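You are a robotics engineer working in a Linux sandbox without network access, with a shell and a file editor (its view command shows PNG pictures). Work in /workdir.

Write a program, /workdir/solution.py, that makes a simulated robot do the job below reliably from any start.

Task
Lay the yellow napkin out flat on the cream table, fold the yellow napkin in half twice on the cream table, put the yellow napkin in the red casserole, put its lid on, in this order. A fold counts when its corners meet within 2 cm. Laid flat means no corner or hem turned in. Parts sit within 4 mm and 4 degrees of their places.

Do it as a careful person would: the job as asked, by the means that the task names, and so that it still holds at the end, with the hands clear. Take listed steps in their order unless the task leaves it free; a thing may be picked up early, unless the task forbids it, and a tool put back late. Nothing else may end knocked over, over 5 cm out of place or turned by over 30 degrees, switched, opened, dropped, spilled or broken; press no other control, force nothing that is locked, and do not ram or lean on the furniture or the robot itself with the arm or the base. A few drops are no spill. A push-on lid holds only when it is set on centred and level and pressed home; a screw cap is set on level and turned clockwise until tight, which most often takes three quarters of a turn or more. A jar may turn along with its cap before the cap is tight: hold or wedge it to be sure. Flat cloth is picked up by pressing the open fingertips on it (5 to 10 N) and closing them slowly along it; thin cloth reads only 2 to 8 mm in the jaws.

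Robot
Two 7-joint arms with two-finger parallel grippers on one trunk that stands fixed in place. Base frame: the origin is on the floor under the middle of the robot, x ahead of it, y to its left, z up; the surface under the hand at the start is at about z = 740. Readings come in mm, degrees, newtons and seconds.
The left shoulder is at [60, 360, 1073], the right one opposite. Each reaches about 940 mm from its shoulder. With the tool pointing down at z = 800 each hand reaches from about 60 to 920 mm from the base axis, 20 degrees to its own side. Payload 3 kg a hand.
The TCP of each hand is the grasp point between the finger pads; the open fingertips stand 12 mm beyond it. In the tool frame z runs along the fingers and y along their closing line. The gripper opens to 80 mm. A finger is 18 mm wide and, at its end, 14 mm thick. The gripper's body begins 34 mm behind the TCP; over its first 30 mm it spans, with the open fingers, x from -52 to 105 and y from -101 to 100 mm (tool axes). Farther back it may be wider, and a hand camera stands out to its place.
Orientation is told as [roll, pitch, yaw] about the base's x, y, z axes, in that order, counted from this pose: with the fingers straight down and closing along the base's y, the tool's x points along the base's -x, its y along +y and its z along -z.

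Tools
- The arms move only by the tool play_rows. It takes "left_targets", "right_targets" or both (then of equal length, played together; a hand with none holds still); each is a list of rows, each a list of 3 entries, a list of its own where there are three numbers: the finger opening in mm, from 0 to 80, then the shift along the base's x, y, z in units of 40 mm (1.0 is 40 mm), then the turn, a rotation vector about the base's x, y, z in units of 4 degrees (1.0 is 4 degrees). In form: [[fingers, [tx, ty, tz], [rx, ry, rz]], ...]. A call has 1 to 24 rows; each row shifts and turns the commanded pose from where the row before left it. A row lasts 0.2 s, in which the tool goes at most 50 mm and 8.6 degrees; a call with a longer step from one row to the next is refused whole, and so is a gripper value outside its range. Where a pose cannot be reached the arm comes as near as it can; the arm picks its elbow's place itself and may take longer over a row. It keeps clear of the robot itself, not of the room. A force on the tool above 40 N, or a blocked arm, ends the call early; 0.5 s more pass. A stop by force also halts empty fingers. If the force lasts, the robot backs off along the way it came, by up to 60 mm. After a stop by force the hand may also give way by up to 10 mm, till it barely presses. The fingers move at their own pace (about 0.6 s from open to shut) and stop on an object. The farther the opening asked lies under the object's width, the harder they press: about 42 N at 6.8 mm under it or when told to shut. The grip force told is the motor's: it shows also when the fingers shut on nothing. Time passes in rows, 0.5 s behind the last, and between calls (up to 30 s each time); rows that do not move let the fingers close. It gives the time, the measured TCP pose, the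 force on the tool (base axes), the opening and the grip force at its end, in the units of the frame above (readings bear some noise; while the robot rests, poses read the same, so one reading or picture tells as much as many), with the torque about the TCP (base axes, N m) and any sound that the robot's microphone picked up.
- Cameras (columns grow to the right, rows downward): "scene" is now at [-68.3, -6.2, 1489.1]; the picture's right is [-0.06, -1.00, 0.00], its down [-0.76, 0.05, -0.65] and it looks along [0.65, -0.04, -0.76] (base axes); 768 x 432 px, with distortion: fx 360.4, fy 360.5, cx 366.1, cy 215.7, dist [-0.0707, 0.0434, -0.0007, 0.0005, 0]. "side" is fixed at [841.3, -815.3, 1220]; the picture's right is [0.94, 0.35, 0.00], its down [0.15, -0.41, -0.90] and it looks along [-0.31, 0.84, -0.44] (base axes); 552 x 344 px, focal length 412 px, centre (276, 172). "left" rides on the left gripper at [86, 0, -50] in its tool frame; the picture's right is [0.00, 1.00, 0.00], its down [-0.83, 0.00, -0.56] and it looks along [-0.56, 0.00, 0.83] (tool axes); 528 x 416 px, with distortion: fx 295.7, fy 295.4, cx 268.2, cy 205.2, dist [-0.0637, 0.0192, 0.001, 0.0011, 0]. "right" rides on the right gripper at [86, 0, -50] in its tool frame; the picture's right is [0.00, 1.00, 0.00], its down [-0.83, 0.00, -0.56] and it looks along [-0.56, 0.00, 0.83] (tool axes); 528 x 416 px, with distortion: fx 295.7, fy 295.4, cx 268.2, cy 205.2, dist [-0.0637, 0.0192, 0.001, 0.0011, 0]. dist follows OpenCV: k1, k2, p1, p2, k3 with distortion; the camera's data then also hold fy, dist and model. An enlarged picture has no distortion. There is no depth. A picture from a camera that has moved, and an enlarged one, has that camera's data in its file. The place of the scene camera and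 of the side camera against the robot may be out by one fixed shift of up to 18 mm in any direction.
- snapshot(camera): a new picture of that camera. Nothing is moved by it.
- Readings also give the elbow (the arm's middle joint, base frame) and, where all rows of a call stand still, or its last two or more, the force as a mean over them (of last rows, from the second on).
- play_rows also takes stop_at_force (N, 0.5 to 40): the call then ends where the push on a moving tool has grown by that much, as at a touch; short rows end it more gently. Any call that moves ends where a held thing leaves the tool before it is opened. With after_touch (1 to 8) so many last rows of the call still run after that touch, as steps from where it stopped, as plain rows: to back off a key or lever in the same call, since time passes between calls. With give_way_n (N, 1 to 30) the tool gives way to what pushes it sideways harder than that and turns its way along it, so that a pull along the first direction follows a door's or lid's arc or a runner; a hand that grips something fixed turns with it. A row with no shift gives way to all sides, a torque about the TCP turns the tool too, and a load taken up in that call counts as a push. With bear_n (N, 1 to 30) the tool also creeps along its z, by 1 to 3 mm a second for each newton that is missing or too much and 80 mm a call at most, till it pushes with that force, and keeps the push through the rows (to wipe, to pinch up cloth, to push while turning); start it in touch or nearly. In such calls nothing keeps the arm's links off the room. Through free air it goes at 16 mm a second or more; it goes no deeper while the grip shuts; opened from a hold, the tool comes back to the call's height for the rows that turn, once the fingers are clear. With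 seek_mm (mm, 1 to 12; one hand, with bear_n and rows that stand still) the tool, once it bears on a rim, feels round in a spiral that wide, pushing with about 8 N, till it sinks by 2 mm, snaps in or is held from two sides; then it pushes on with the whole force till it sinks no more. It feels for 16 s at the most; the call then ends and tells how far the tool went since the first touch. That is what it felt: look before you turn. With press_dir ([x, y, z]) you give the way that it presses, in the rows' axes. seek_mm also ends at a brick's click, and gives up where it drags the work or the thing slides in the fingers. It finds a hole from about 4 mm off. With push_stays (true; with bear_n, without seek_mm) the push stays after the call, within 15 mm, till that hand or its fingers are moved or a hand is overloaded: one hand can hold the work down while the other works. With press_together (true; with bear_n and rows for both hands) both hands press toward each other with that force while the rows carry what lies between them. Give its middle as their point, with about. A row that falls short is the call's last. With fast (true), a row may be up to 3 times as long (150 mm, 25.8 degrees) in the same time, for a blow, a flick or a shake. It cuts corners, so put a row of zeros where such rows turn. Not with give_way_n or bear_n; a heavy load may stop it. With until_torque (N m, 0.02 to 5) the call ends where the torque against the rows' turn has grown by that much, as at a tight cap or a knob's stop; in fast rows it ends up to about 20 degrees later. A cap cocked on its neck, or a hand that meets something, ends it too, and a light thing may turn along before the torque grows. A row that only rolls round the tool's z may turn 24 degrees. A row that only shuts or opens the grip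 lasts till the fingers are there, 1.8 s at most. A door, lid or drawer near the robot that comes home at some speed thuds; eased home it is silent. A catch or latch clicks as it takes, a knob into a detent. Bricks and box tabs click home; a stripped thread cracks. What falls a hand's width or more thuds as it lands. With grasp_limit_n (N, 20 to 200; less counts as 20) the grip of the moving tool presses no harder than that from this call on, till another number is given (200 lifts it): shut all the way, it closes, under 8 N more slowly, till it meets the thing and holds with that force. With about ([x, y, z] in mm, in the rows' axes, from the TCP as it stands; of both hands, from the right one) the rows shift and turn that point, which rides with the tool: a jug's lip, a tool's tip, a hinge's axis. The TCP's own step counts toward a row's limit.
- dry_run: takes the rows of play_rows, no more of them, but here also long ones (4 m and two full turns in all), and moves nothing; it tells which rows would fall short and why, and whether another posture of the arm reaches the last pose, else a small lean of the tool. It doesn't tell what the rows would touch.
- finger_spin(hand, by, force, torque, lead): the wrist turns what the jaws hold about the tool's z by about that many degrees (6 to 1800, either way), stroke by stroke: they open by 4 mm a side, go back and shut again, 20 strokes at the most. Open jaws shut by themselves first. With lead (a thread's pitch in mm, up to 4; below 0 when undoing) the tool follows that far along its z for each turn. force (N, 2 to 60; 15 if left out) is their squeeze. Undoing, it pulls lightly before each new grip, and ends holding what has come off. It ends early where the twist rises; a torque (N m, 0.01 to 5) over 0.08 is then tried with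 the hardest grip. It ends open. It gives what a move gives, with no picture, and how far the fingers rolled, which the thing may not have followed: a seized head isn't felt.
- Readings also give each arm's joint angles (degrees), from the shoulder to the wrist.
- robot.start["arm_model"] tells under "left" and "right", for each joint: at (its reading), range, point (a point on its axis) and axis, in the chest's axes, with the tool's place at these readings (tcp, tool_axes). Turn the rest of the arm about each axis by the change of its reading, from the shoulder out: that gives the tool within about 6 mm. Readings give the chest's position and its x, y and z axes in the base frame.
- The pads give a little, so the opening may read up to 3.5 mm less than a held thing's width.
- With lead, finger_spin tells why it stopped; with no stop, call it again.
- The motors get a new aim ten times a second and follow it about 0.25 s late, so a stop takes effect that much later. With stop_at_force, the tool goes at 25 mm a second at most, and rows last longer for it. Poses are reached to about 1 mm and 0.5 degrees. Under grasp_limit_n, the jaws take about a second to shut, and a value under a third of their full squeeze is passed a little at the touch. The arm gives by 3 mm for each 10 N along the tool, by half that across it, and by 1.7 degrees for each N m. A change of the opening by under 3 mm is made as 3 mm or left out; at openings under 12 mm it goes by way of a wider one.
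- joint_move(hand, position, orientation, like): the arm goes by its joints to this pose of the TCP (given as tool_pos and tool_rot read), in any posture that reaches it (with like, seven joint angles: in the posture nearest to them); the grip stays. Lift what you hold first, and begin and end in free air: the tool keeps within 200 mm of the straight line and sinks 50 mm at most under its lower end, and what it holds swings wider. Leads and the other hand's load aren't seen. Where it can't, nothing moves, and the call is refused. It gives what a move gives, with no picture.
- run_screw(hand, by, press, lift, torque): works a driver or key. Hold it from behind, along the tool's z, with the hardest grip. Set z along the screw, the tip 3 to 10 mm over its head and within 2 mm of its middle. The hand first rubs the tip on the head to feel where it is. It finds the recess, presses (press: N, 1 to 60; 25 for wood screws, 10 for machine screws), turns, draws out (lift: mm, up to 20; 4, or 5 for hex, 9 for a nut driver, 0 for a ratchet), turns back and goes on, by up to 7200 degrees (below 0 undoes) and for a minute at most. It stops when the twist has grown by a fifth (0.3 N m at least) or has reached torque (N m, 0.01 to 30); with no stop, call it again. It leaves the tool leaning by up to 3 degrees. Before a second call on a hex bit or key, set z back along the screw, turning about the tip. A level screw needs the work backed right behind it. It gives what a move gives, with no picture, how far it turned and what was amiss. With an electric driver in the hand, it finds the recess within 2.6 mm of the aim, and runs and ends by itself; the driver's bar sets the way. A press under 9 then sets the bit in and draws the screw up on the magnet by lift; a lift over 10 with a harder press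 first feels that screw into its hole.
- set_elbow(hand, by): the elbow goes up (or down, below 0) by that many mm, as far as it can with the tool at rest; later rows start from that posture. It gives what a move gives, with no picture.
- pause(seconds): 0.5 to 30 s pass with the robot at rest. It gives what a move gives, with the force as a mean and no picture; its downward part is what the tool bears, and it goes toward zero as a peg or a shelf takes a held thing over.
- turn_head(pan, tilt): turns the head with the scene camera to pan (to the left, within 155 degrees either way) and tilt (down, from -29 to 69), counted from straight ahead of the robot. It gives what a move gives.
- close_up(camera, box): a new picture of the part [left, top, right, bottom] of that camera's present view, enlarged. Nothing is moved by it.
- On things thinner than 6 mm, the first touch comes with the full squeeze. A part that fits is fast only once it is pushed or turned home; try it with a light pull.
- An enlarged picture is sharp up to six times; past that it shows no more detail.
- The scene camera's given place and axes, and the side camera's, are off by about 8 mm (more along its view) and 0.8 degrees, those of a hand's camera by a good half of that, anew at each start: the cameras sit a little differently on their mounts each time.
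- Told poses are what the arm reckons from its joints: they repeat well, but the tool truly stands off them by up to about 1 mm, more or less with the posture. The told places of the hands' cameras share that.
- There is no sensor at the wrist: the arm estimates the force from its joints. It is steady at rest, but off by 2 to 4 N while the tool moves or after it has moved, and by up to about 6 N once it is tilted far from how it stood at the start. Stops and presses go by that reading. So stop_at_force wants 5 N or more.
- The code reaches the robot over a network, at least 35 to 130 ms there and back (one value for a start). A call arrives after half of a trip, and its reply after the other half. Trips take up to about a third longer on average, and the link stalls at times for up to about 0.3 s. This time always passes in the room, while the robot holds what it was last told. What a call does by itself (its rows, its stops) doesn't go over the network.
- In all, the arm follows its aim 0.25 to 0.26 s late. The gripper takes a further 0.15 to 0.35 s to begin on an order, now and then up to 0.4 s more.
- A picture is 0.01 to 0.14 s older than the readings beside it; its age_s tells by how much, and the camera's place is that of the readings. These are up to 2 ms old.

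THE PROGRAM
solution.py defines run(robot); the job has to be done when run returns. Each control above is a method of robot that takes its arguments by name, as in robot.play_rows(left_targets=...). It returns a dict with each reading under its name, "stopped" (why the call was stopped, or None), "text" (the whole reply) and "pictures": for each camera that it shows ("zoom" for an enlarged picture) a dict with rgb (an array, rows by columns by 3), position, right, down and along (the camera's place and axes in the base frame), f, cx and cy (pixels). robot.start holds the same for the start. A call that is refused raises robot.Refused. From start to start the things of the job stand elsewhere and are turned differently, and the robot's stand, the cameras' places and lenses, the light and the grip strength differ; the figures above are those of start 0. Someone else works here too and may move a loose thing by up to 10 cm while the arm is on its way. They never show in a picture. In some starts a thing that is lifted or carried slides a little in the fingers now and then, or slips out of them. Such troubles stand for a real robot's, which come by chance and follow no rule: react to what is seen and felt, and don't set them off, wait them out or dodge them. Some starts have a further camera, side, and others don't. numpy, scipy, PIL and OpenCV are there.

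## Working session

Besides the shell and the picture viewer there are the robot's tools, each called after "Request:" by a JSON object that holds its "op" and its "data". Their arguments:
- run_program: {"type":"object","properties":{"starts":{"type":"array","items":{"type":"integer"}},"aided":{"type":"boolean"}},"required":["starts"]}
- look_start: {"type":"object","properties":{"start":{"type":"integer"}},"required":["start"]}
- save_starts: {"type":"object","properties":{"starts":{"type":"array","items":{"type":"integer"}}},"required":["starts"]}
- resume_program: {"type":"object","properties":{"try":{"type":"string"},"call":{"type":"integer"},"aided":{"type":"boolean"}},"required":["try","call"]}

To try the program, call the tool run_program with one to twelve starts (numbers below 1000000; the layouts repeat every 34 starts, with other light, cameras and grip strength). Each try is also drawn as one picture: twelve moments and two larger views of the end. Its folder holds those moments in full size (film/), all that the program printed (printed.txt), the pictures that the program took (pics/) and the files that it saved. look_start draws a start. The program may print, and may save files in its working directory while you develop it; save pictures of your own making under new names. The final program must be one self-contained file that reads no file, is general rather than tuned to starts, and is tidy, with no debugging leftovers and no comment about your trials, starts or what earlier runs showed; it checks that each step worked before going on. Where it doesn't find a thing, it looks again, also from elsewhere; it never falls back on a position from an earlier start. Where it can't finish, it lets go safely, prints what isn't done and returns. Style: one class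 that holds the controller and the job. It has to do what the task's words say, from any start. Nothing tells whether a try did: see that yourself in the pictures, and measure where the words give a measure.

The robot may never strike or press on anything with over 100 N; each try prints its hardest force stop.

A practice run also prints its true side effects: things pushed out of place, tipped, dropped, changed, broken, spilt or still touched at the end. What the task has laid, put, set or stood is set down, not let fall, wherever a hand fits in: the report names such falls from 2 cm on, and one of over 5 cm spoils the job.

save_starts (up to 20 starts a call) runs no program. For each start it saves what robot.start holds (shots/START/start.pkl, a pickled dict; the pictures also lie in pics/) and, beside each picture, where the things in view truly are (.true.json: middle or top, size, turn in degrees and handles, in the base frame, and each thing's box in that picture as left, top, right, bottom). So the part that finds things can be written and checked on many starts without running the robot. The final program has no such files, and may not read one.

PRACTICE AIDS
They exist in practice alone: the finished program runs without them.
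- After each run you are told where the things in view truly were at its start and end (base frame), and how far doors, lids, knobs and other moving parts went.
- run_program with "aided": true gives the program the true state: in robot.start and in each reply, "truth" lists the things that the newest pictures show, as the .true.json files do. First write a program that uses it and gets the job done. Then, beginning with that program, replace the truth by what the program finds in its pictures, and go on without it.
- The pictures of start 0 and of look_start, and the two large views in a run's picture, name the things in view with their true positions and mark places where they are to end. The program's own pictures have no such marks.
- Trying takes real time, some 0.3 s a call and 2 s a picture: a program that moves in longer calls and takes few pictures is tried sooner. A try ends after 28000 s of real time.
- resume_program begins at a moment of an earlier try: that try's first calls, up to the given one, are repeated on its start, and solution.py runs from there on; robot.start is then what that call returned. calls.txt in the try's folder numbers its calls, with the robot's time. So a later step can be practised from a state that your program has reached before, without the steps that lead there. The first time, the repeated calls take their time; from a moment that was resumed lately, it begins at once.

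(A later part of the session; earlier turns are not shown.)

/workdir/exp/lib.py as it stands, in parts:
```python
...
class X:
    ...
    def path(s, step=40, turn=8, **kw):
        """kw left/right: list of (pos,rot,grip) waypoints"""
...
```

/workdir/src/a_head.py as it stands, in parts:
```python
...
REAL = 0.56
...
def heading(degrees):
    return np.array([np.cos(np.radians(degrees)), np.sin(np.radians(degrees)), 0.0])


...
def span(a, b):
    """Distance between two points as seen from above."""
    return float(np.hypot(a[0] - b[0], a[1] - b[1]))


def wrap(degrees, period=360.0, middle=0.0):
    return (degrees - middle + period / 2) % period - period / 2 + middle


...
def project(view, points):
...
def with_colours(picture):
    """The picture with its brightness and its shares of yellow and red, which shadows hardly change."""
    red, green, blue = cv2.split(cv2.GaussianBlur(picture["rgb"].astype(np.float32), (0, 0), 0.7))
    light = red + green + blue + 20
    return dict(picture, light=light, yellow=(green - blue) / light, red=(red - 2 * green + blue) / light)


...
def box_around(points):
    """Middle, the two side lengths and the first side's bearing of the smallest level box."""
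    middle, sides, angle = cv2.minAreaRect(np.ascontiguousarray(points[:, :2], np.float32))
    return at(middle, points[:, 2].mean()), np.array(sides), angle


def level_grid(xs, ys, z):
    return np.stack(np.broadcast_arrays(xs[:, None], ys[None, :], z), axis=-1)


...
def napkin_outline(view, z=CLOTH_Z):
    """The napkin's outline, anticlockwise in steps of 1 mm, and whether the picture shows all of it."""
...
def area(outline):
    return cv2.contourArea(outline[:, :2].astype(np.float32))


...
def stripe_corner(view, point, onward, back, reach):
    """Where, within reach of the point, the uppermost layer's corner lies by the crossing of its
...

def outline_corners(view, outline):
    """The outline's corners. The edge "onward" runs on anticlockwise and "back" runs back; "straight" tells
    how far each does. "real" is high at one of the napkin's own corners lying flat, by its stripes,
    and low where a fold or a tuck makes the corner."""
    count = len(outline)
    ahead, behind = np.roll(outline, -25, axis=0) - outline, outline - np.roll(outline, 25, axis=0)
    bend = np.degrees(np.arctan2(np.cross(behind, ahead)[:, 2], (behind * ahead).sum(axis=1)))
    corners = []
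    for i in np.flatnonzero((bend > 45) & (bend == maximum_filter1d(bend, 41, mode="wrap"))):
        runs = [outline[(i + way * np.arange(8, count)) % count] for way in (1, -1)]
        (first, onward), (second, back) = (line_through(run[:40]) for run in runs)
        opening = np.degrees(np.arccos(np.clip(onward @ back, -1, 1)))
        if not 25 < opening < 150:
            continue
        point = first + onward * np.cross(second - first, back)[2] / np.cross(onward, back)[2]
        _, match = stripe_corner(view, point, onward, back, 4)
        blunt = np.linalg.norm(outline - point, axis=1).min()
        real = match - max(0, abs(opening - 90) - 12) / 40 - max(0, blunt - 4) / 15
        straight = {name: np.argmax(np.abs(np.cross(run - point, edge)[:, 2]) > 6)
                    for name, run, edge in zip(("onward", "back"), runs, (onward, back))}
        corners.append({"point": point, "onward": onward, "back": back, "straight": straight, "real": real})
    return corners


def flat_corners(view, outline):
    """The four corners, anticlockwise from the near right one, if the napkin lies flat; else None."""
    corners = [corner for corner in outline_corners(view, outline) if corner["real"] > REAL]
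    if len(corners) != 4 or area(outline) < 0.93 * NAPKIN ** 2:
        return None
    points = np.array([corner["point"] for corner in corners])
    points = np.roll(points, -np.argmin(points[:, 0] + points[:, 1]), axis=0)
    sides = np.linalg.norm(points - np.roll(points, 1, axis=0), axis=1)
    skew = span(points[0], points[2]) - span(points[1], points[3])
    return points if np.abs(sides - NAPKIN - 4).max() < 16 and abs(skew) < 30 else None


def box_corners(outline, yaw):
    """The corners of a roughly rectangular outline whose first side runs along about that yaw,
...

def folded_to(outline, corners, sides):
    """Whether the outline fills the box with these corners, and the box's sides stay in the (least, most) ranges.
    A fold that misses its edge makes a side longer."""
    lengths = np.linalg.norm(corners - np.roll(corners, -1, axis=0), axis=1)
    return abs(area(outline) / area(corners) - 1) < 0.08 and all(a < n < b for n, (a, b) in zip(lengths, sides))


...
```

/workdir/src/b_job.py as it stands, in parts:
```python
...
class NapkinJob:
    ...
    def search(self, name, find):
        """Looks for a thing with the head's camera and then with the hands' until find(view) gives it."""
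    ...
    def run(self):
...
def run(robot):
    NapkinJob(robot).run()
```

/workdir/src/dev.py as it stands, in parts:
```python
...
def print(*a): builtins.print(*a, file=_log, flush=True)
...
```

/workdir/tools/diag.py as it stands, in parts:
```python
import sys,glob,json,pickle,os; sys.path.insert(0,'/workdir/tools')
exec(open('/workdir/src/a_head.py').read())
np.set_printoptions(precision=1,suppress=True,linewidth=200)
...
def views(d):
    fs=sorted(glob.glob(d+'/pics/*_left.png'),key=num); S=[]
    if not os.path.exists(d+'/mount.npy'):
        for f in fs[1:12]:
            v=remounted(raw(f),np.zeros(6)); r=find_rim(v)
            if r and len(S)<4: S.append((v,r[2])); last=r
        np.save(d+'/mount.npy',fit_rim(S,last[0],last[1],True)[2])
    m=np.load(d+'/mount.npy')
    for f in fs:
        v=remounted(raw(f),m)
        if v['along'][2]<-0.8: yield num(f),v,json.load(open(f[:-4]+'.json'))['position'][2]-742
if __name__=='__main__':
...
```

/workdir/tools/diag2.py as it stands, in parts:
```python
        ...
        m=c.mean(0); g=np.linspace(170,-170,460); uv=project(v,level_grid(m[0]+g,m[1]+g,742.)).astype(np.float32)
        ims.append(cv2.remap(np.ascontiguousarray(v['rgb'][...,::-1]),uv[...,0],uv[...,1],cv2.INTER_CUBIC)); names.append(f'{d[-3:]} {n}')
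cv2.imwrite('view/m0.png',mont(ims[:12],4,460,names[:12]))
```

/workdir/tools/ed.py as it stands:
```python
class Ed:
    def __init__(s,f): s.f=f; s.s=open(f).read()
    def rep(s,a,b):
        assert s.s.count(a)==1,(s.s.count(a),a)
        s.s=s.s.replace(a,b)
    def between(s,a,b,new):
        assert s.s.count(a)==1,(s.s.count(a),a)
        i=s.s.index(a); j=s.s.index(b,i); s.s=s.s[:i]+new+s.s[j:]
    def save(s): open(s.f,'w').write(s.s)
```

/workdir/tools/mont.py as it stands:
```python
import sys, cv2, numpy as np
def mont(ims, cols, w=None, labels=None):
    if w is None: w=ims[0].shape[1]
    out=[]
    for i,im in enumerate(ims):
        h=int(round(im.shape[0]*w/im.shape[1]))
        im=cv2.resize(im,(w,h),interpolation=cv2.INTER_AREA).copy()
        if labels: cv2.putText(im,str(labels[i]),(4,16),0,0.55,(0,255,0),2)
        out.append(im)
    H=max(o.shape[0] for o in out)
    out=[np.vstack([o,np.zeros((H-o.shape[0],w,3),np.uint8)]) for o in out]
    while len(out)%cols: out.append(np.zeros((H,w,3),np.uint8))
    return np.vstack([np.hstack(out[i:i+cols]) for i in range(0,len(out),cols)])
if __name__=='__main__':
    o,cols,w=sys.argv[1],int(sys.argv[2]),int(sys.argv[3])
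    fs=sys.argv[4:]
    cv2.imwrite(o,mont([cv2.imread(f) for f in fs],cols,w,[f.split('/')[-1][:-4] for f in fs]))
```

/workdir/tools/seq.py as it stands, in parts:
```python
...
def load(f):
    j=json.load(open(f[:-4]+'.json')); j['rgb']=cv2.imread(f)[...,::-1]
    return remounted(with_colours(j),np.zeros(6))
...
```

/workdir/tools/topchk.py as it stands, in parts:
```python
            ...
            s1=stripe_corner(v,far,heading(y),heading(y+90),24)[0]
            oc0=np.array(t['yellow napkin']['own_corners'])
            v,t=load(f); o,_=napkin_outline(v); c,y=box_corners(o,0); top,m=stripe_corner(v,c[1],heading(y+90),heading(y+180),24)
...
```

View /workdir/view/m0.png

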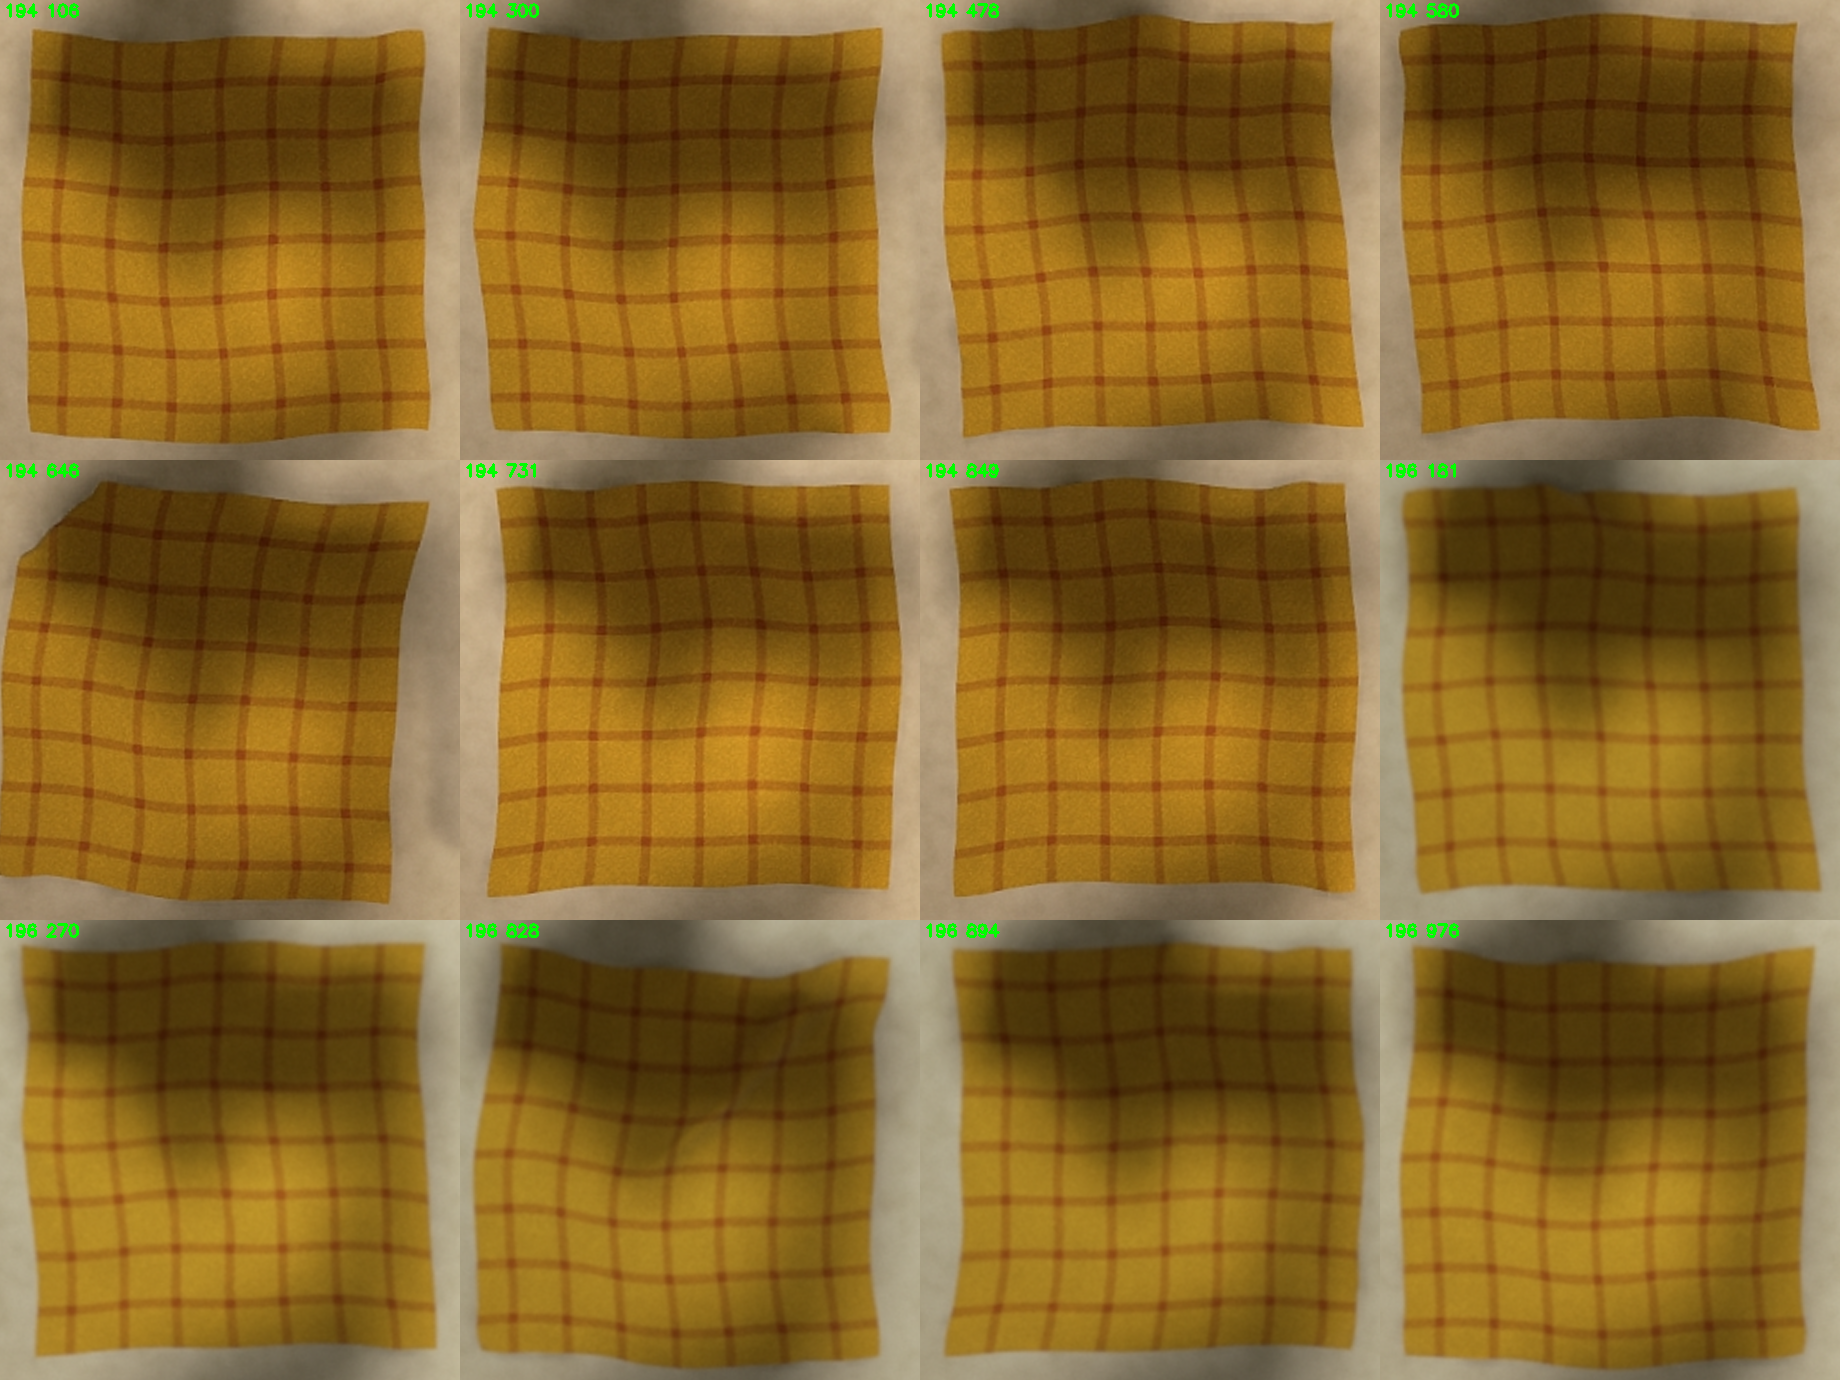

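```bash
cd /workdir; python3 - <<'E'
import sys; sys.path.insert(0,'tools')
from ed import Ed
e=Ed('src/a_head.py')
e.rep("def outline_corners(view, outline):","def outline_corners(view, outline, reach=4):")
e.rep("_, match = stripe_corner(view, point, onward, back, 4)","_, match = stripe_corner(view, point, onward, back, reach)")
e.rep("for corner in outline_corners(view, outline) if corner[\"real\"] > REAL]","for corner in outline_corners(view, outline, 9) if corner[\"real\"] > REAL]")
e.rep('''def folded_to(''','''def corner_axes(yaw, k):
    """The directions of the two sides that leave the k-th corner of a box at that yaw."""
    return np.array([heading(yaw + 90 * k), heading(yaw + 90 * k + 90)])


def stripe_offsets(view, outline):
    """For each corner of the flat napkin, how much farther in than usual its first two stripes run."""
    corners, yaw = box_corners(outline, 0)
    return [corner_axes(yaw, k) @ (stripe_corner(view, corner, *corner_axes(yaw, k), 15)[0] - corner)
            for k, corner in enumerate(corners)]


def top_corner(view, corner, axes, offsets):
    """Where the uppermost layer ends at a corner of the folded napkin, by the offsets of that layer's stripes."""
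    return stripe_corner(view, corner + (offsets + 12) @ axes, *axes, 20)[0] - offsets @ axes


def folded_to(''')
e.save()
E
cat > tools/diag3.py <<'E'
import sys,re; sys.path.insert(0,'/workdir/tools')
from diag import *
def pk(d):
    for f in sorted(glob.glob(d+'/v*_left.pkl'),key=lambda f:int(re.search(r'/v(\d+)',f)[1])):
        p,t=pickle.load(open(f,'rb')); v=with_colours(p); v['t']={x['name']:x for x in t}
        if v['along'][2]<-0.8: yield re.search(r'/v(\d+)',f)[1],v,v['position'][2]-742
from mont import mont
ims=[];names=[]
for d in sys.argv[1:]:
    out=d[5:]
    for n,v,h in (pk(d) if glob.glob(d+'/v*pkl') else views(d)):
        if min(abs(h-x) for x in (401,331,281,352))>4: continue
        o,w=napkin_outline(v)
        if o is None or not w or area(o)<15000: continue
        oc=np.array(v['t']['yellow napkin']['own_corners']) if 't' in v else None
        if abs(h-401)<4:
            ok=flat_corners(v,o) is not None; out+=f"\n  {n} flat {ok} {min([c['real'] for c in outline_corners(v,o,9)]):.2f}"
            if ok: S=stripe_offsets(v,o)
        if abs(h-331)<4:
            c,y=box_corners(o,0); out+=f' F1 {np.linalg.norm(c-np.roll(c,-1,0),axis=1).round().astype(int)} '+str([round(span(top_corner(v,c[k],corner_axes(y,k),S[k]),c[k])) for k in (0,3)])
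            if oc is not None: out+=f' ({np.sort(np.linalg.norm(oc[:,None]-oc[None],axis=2)+999*np.eye(4),1)[:,0].max():.0f})'
        if abs(h-352)<4:
            _,s,a=box_around(o); c,y=box_corners(o,wrap(a+90*np.argmin(s),180,45)); far=c[0]
        if abs(h-281)<4 and area(o)<30000:
            c,y=box_corners(o,0); ax=corner_axes(y,1); t=top_corner(v,c[1],ax,S[2]); q=t+S[2]@ax+80*ax[0]; t2,m2=stripe_corner(v,q,*ax,16)
            out+=f' F2 {np.linalg.norm(c-np.roll(c,-1,0),axis=1).round().astype(int)} {area(o)/area(c):.2f} box {span(t,c[1]):.0f} far {span(t,far):.0f} {(t-far)[:2].round()} bf {span(c[1],far):.0f} left {(t2-q)[:2].round()} {m2:.2f}'
            if oc is not None: out+=f' ({np.linalg.norm(oc[:,None]-oc[None],axis=2).max():.0f})'
            m=c.mean(0); g=np.linspace(100,-100,230); uv=project(v,level_grid(m[0]+g,m[1]+g,742.)).astype(np.float32)
            ims.append(cv2.remap(np.ascontiguousarray(v['rgb'][...,::-1]),uv[...,0],uv[...,1],cv2.INTER_CUBIC)); names.append(f'{d[-3:]} {n}')
    print(out.replace('\n  ',' ',1))
cv2.imwrite('view/m0.png',mont(ims,8,230,names))
E
python3 tools/diag3.py runs/139_* runs/134_* runs/133_*
```

```text
139_start188 107 flat True 0.89 F1 [148 305 147 303] [7, 1] F2 [153 156 150 157] 0.96 box 16 far 16 [-14.  -8.] bf 7 left [ 6. -2.] 0.83
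139_start189 106 flat True 0.94 F1 [148 306 147 303] [8, 2] F2 [154 152 152 154] 0.97 box 16 far 16 [-12. -11.] bf 12 left [ 9. -2.] 0.83
139_start190 145 flat True 0.90 F1 [148 304 146 299] [5, 1] F2 [145 154 158 157] 0.92 box 11 far 12 [-10.  -5.] bf 6 left [ 7. -2.] 0.86
139_start191 108 flat True 0.92 F1 [147 304 146 299] [1, 1] F2 [149 156 155 153] 0.95 box 12 far 13 [-11.  -7.] bf 7 left [ 7. -1.] 0.88
139_start192 106 flat True 0.95 F1 [145 305 147 300] [5, 2] F2 [144 151 158 157] 0.94 box 11 far 15 [-12.  -9.] bf 5 left [ 7. -2.] 0.87
139_start193 108 flat True 0.91 F1 [148 305 148 301] [9, 3] F2 [151 155 141 156] 0.94 box 4 far 2 [ 1. -1.] bf 5 left [-14.  -5.] 0.72
139_start194 106 flat True 0.80 F1 [150 305 148 303] [9, 2] F2 [159 153 150 154] 0.95 box 23 far 23 [-23.  -6.] bf 4 left [11. -3.] 0.79
  300 flat True 0.90 F1 [151 304 149 303] [6, 9] F2 [149 150 162 155] 0.99 box 6 far 19 [-13. -14.] bf 17 left [ 8. -3.] 0.87
  404 flat False 0.18
  478 flat True 0.91 F1 [148 303 149 304] [5, 4] F2 [163 150 158 158] 0.94 box 14 far 8 [-8. -2.] bf 7 left [ 8. -4.] 0.90
  580 flat True 0.68
  646 flat False -0.56
  731 flat True 0.80 F1 [151 303 149 304] [3, 3] F2 [149 152 155 167] 0.96 box 10 far 12 [-12.  -3.] bf 3 left [-3. -2.] 0.88
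  849 flat True 0.83 F1 [152 301 149 299] [3, 4] F2 [150 151 152 164] 0.97 box 9 far 8 [-8. -1.] bf 2 left [-7. -1.] 0.89
139_start195 108 flat True 0.84 F1 [147 305 148 301] [4, 3] F2 [149 156 154 154] 0.95 box 10 far 10 [-9. -5.] bf 6 left [ 7. -1.] 0.87
139_start196 107 flat False 0.53
  181 flat True 0.85 F1 [148 304 148 310] [1, 7]
  270 flat True 0.94 F1 [147 301 151 302] [2, 4] F2 [158 148 136 159] 0.96 box 3 far 10 [10.  1.] bf 13 left [-16.   4.] 0.80
  614 flat False 0.46
  828 flat False 0.47
  894 flat True 0.81 F1 [143 304 149 308] [3, 1]
  976 flat True 0.86 F1 [149 301 149 306] [9, 3] F2 [155 150 137 160] 1.00 box 12 far 7 [-5. -5.] bf 6 left [ -0. -16.] 0.43
139_start197 107 flat True 0.93 F1 [147 306 147 300] [6, 3] F2 [153 156 155 154] 0.94 box 16 far 16 [-15.  -6.] bf 8 left [ 8. -1.] 0.87
139_start198 107 flat True 0.94 F1 [148 305 148 301] [6, 1] F2 [149 155 156 154] 0.96 box 9 far 12 [-10.  -7.] bf 7 left [ 7. -1.] 0.88
139_start199 107 flat True 0.93 F1 [147 306 147 301] [6, 2] F2 [147 154 156 156] 0.97 box 11 far 15 [-13.  -6.] bf 7 left [ 7. -2.] 0.85
134_start174 20 flat True 0.93 F1 [149 306 147 302] [8, 3] (7) F2 [148 154 156 155] 0.96 box 11 far 13 [-12.  -5.] bf 4 left [ 7. -2.] 0.85 (10)
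134_start177 20 flat True 0.94 F1 [148 306 149 303] [10, 2] (12) F2 [146 155 157 154] 0.97 box 7 far 13 [-10.  -9.] bf 8 left [ 9. -2.] 0.85 (14)
134_start178 20 flat True 0.79 F1 [150 305 147 303] [9, 2] (11) F2 [152 153 153 158] 0.96 box 16 far 15 [-14.  -7.] bf 8 left [ 9. -3.] 0.76 (18)
134_start179 20 flat True 0.90 F1 [148 304 147 302] [9, 3] (8) F2 [150 157 155 154] 0.94 box 13 far 14 [-13.  -7.] bf 8 left [ 8. -1.] 0.88 (14)
134_start180 20 flat True 0.90 F1 [149 305 148 301] [8, 2] (6) F2 [150 158 155 154] 0.95 box 14 far 15 [-13.  -8.] bf 8 left [ 8. -1.] 0.86 (15)
134_start181 20 flat True 0.91 F1 [148 305 146 302] [4, 1] (6) F2 [152 148 156 157] 0.98 box 11 far 13 [ -6. -11.] bf 10 left [11. -3.] 0.83 (14)
134_start182 20 flat True 0.93 F1 [147 305 147 300] [6, 4] (7) F2 [144 154 157 156] 0.94 box 9 far 15 [-11.  -9.] bf 7 left [ 8. -2.] 0.87 (13)
134_start183 20 flat True 0.94 F1 [148 308 149 302] [7, 1] (8) F2 [148 152 157 158] 0.98 box 6 far 14 [ -9. -10.] bf 10 left [ 9. -3.] 0.85 (12)
134_start184
134_start185 20 flat True 0.94 F1 [148 306 147 301] [6, 3] (6) F2 [147 154 155 156] 0.97 box 11 far 15 [-13.  -7.] bf 8 left [ 8. -2.] 0.85 (12)
134_start186 20 flat True 0.91 F1 [148 305 146 300] [3, 2] (6) F2 [151 156 152 154] 0.96 box 16 far 20 [-18.  -8.] bf 10 left [10. -3.] 0.80 (20)
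134_start187 23 flat True 0.90 F1 [145 303 146 299] [4, 1] (6) F2 [149 154 154 152] 0.95 box 10 far 12 [-10.  -7.] bf 6 left [ 8. -2.] 0.84 (12)
133_start156 20 flat True 0.81 F1 [149 305 147 302] [8, 3] (7) F2 [141 153 158 158] 0.94 box 9 far 10 [-9. -4.] bf 1 left [ 7. -2.] 0.86 (9)
133_start161 20 flat True 0.93 F1 [147 305 148 301] [6, 2] (7) F2 [151 154 151 152] 0.95 box 15 far 15 [-14.  -7.] bf 8 left [ 9. -2.] 0.85 (17)
133_start163 20 flat True 0.93 F1 [148 303 148 300] [4, 2] (7) F2 [148 153 154 154] 0.96 box 10 far 12 [-11.  -3.] bf 4 left [ 8. -1.] 0.85 (11)
133_start168 20 flat True 0.94 F1 [147 303 145 303] [7, 2] (10) F2 [149 153 154 154] 0.96 box 10 far 11 [-11.  -4.] bf 4 left [ 7. -1.] 0.87 (11)
133_start169 20 flat True 0.91 F1 [149 305 147 302] [7, 1] (8) F2 [142 152 157 159] 0.94 box 7 far 10 [-9. -4.] bf 3 left [ 7. -1.] 0.87 (9)
133_start170 21 flat True 0.91 F1 [148 307 146 298] [4, 4] (7) F2 [149 155 154 153] 0.95 box 10 far 10 [-9. -4.] bf 4 left [ 8. -2.] 0.83 (11)
133_start171 20 flat True 0.90 F1 [148 306 146 299] [4, 2] (7) F2 [147 155 155 155] 0.96 box 11 far 13 [-11.  -7.] bf 6 left [ 8. -1.] 0.87 (12)
133_start172 20 flat True 0.92 F1 [148 303 146 301] [8, 2] (8) F2 [148 152 154 154] 0.96 box 7 far 9 [-9. -2.] bf 2 left [ 8. -1.] 0.86 (10)
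133_start173 20 flat True 0.94 F1 [146 304 148 298] [3, 2] (8) F2 [149 156 153 154] 0.94 box 12 far 13 [-11.  -6.] bf 7 left [ 8. -2.] 0.87 (13)
133_start174 23 flat True 0.92 F1 [159 290 148 283] [7, 1] (38)
  48 flat False 0.25
  70 flat False 0.35
  83 flat False 0.74
  129 flat False 0.77
  142 flat True 0.74 F1 [149 305 149 301] [9, 1] (14) F2 [150 154 154 153] 0.97 box 13 far 15 [-14.  -4.] bf 6 left [ 7. -1.] 0.83 (17)
133_start175 20 flat True 0.94 F1 [148 306 148 299] [5, 5] (8) F2 [148 154 154 154] 0.96 box 10 far 11 [-11.  -0.] bf 1 left [ 7. -1.] 0.86 (10)
  39 flat True 0.94 F1 [148 303 151 300] [5, 6] (9) F2 [150 154 151 151] 0.98 box 10 far 10 [-10.  -1.] bf 0 left [4. 0.] 0.90 (12)
133_start176 20 flat True 0.92 F1 [149 305 147 300] [4, 3] (6) F2 [149 156 153 156] 0.97 box 12 far 14 [-13.  -5.] bf 5 left [ 8. -1.] 0.86 (12)
```

View /workdir/view/m0.png

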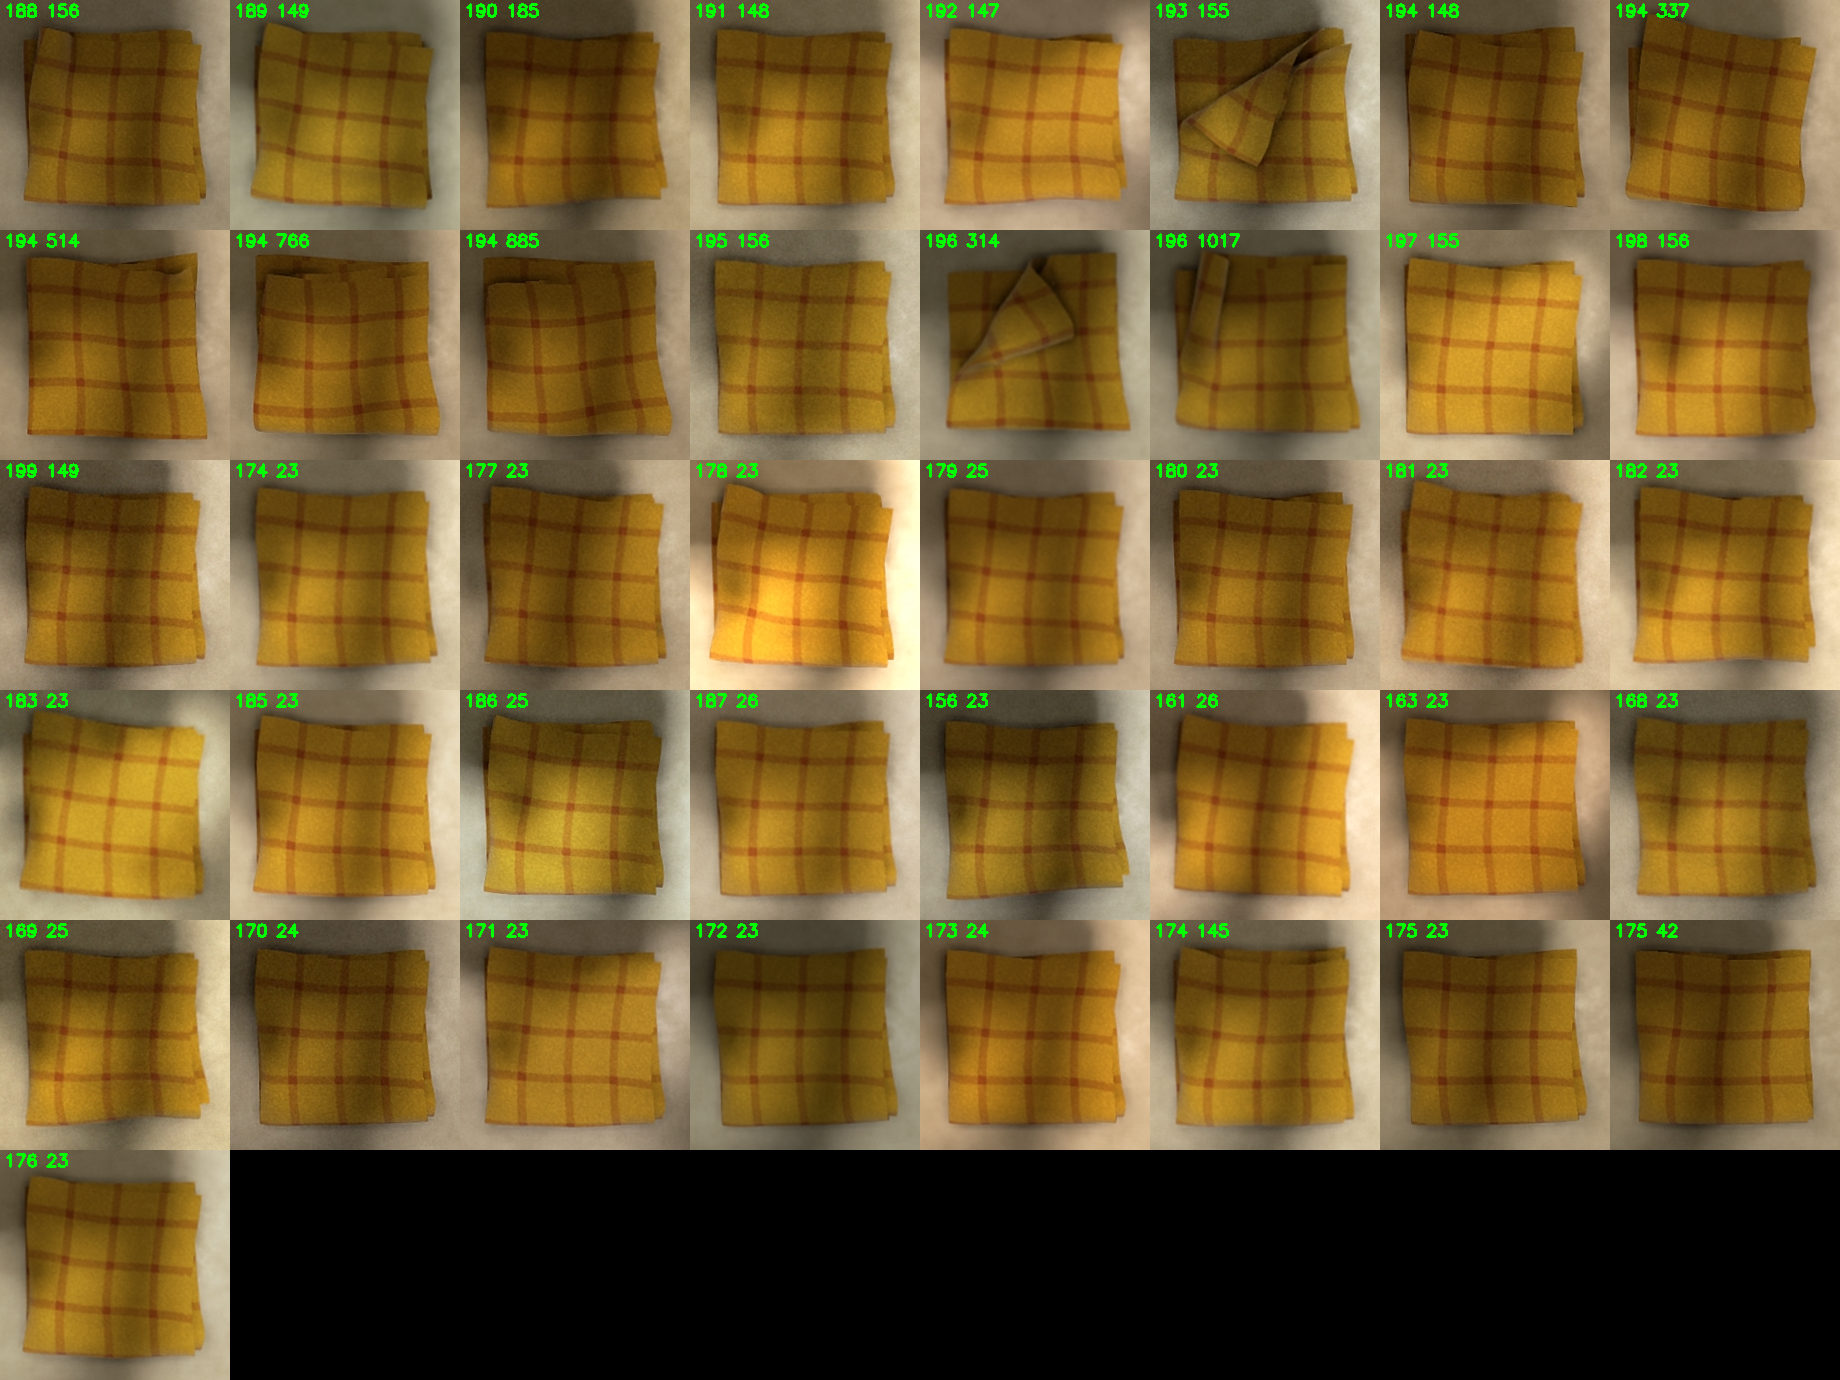

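```bash
cd /workdir; cat > tools/diag4.py <<'E'
import sys; sys.path.insert(0,'/workdir/tools')
from diag import *
from mont import mont
ims=[];names=[]
for d in sys.argv[1:]:
    for n,v,h in views(d):
        if abs(h-352)>4: continue
        o,w=napkin_outline(v)
        if o is None or area(o)<30000: continue
        _,s,a=box_around(o); c,y=box_corners(o,wrap(a+90*np.argmin(s),180,45)); print(d[-3:],n,c[:,:2].round().tolist(),round(o[:,0].min()))
        m=c.mean(0); g=np.linspace(170,-170,400); gy=np.linspace(97,-97,228); uv=project(v,level_grid(m[0]+g,m[1]+gy,742.)).astype(np.float32)
        im=cv2.remap(np.ascontiguousarray(v['rgb'][...,::-1]),uv[...,0],uv[...,1],cv2.INTER_CUBIC); cv2.putText(im,f'{d[-3:]} {n}',(3,14),0,0.5,(0,255,0),2); ims.append(im)
while len(ims)%8: ims.append(ims[0]*0)
cv2.imwrite('view/m0.png',np.vstack([np.hstack(ims[i:i+8]) for i in range(0,len(ims),8)]))
E
python3 tools/diag4.py runs/139_start193 runs/139_start196 runs/139_start188 runs/139_start195 runs/139_start197 runs/139_start198 runs/139_start189 runs/139_start19[01249]
```

```text
193 137 [[517.0, 616.0], [509.0, 764.0], [246.0, 761.0], [243.0, 613.0]] 243
193 143 [[519.0, 613.0], [513.0, 762.0], [247.0, 762.0], [244.0, 614.0]] 237
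196 296 [[517.0, 615.0], [512.0, 762.0], [247.0, 764.0], [237.0, 617.0]] 236
196 303 [[521.0, 614.0], [514.0, 761.0], [246.0, 763.0], [231.0, 616.0]] 232
196 1001 [[517.0, 614.0], [510.0, 762.0], [245.0, 763.0], [244.0, 614.0]] 228
196 1007 [[520.0, 615.0], [512.0, 763.0], [247.0, 762.0], [234.0, 613.0]] 225
188 137 [[517.0, 615.0], [508.0, 763.0], [246.0, 760.0], [244.0, 611.0]] 243
188 144 [[519.0, 613.0], [510.0, 761.0], [246.0, 760.0], [240.0, 613.0]] 238
195 137 [[516.0, 614.0], [511.0, 760.0], [245.0, 760.0], [243.0, 612.0]] 243
195 144 [[518.0, 612.0], [515.0, 759.0], [244.0, 762.0], [237.0, 615.0]] 236
197 137 [[566.0, 612.0], [563.0, 759.0], [292.0, 762.0], [290.0, 613.0]] 289
197 144 [[567.0, 612.0], [564.0, 759.0], [292.0, 762.0], [288.0, 615.0]] 284
198 137 [[518.0, 613.0], [512.0, 760.0], [248.0, 758.0], [246.0, 611.0]] 246
198 144 [[519.0, 613.0], [514.0, 761.0], [248.0, 760.0], [245.0, 613.0]] 245
189 137 [[518.0, 613.0], [511.0, 761.0], [247.0, 762.0], [244.0, 614.0]] 244
190 173 [[516.0, 613.0], [511.0, 760.0], [243.0, 761.0], [242.0, 613.0]] 242
191 136 [[518.0, 612.0], [516.0, 758.0], [246.0, 760.0], [241.0, 611.0]] 238
192 135 [[568.0, 615.0], [563.0, 760.0], [295.0, 761.0], [292.0, 613.0]] 287
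194 136 [[517.0, 614.0], [509.0, 763.0], [245.0, 762.0], [242.0, 613.0]] 242
194 326 [[518.0, 615.0], [509.0, 764.0], [246.0, 765.0], [243.0, 618.0]] 241
194 504 [[517.0, 613.0], [511.0, 761.0], [245.0, 765.0], [236.0, 616.0]] 234
194 756 [[519.0, 615.0], [529.0, 765.0], [229.0, 763.0], [221.0, 615.0]] 220
194 875 [[518.0, 616.0], [526.0, 768.0], [228.0, 764.0], [223.0, 616.0]] 223
199 137 [[519.0, 614.0], [513.0, 761.0], [246.0, 760.0], [244.0, 612.0]] 241
```

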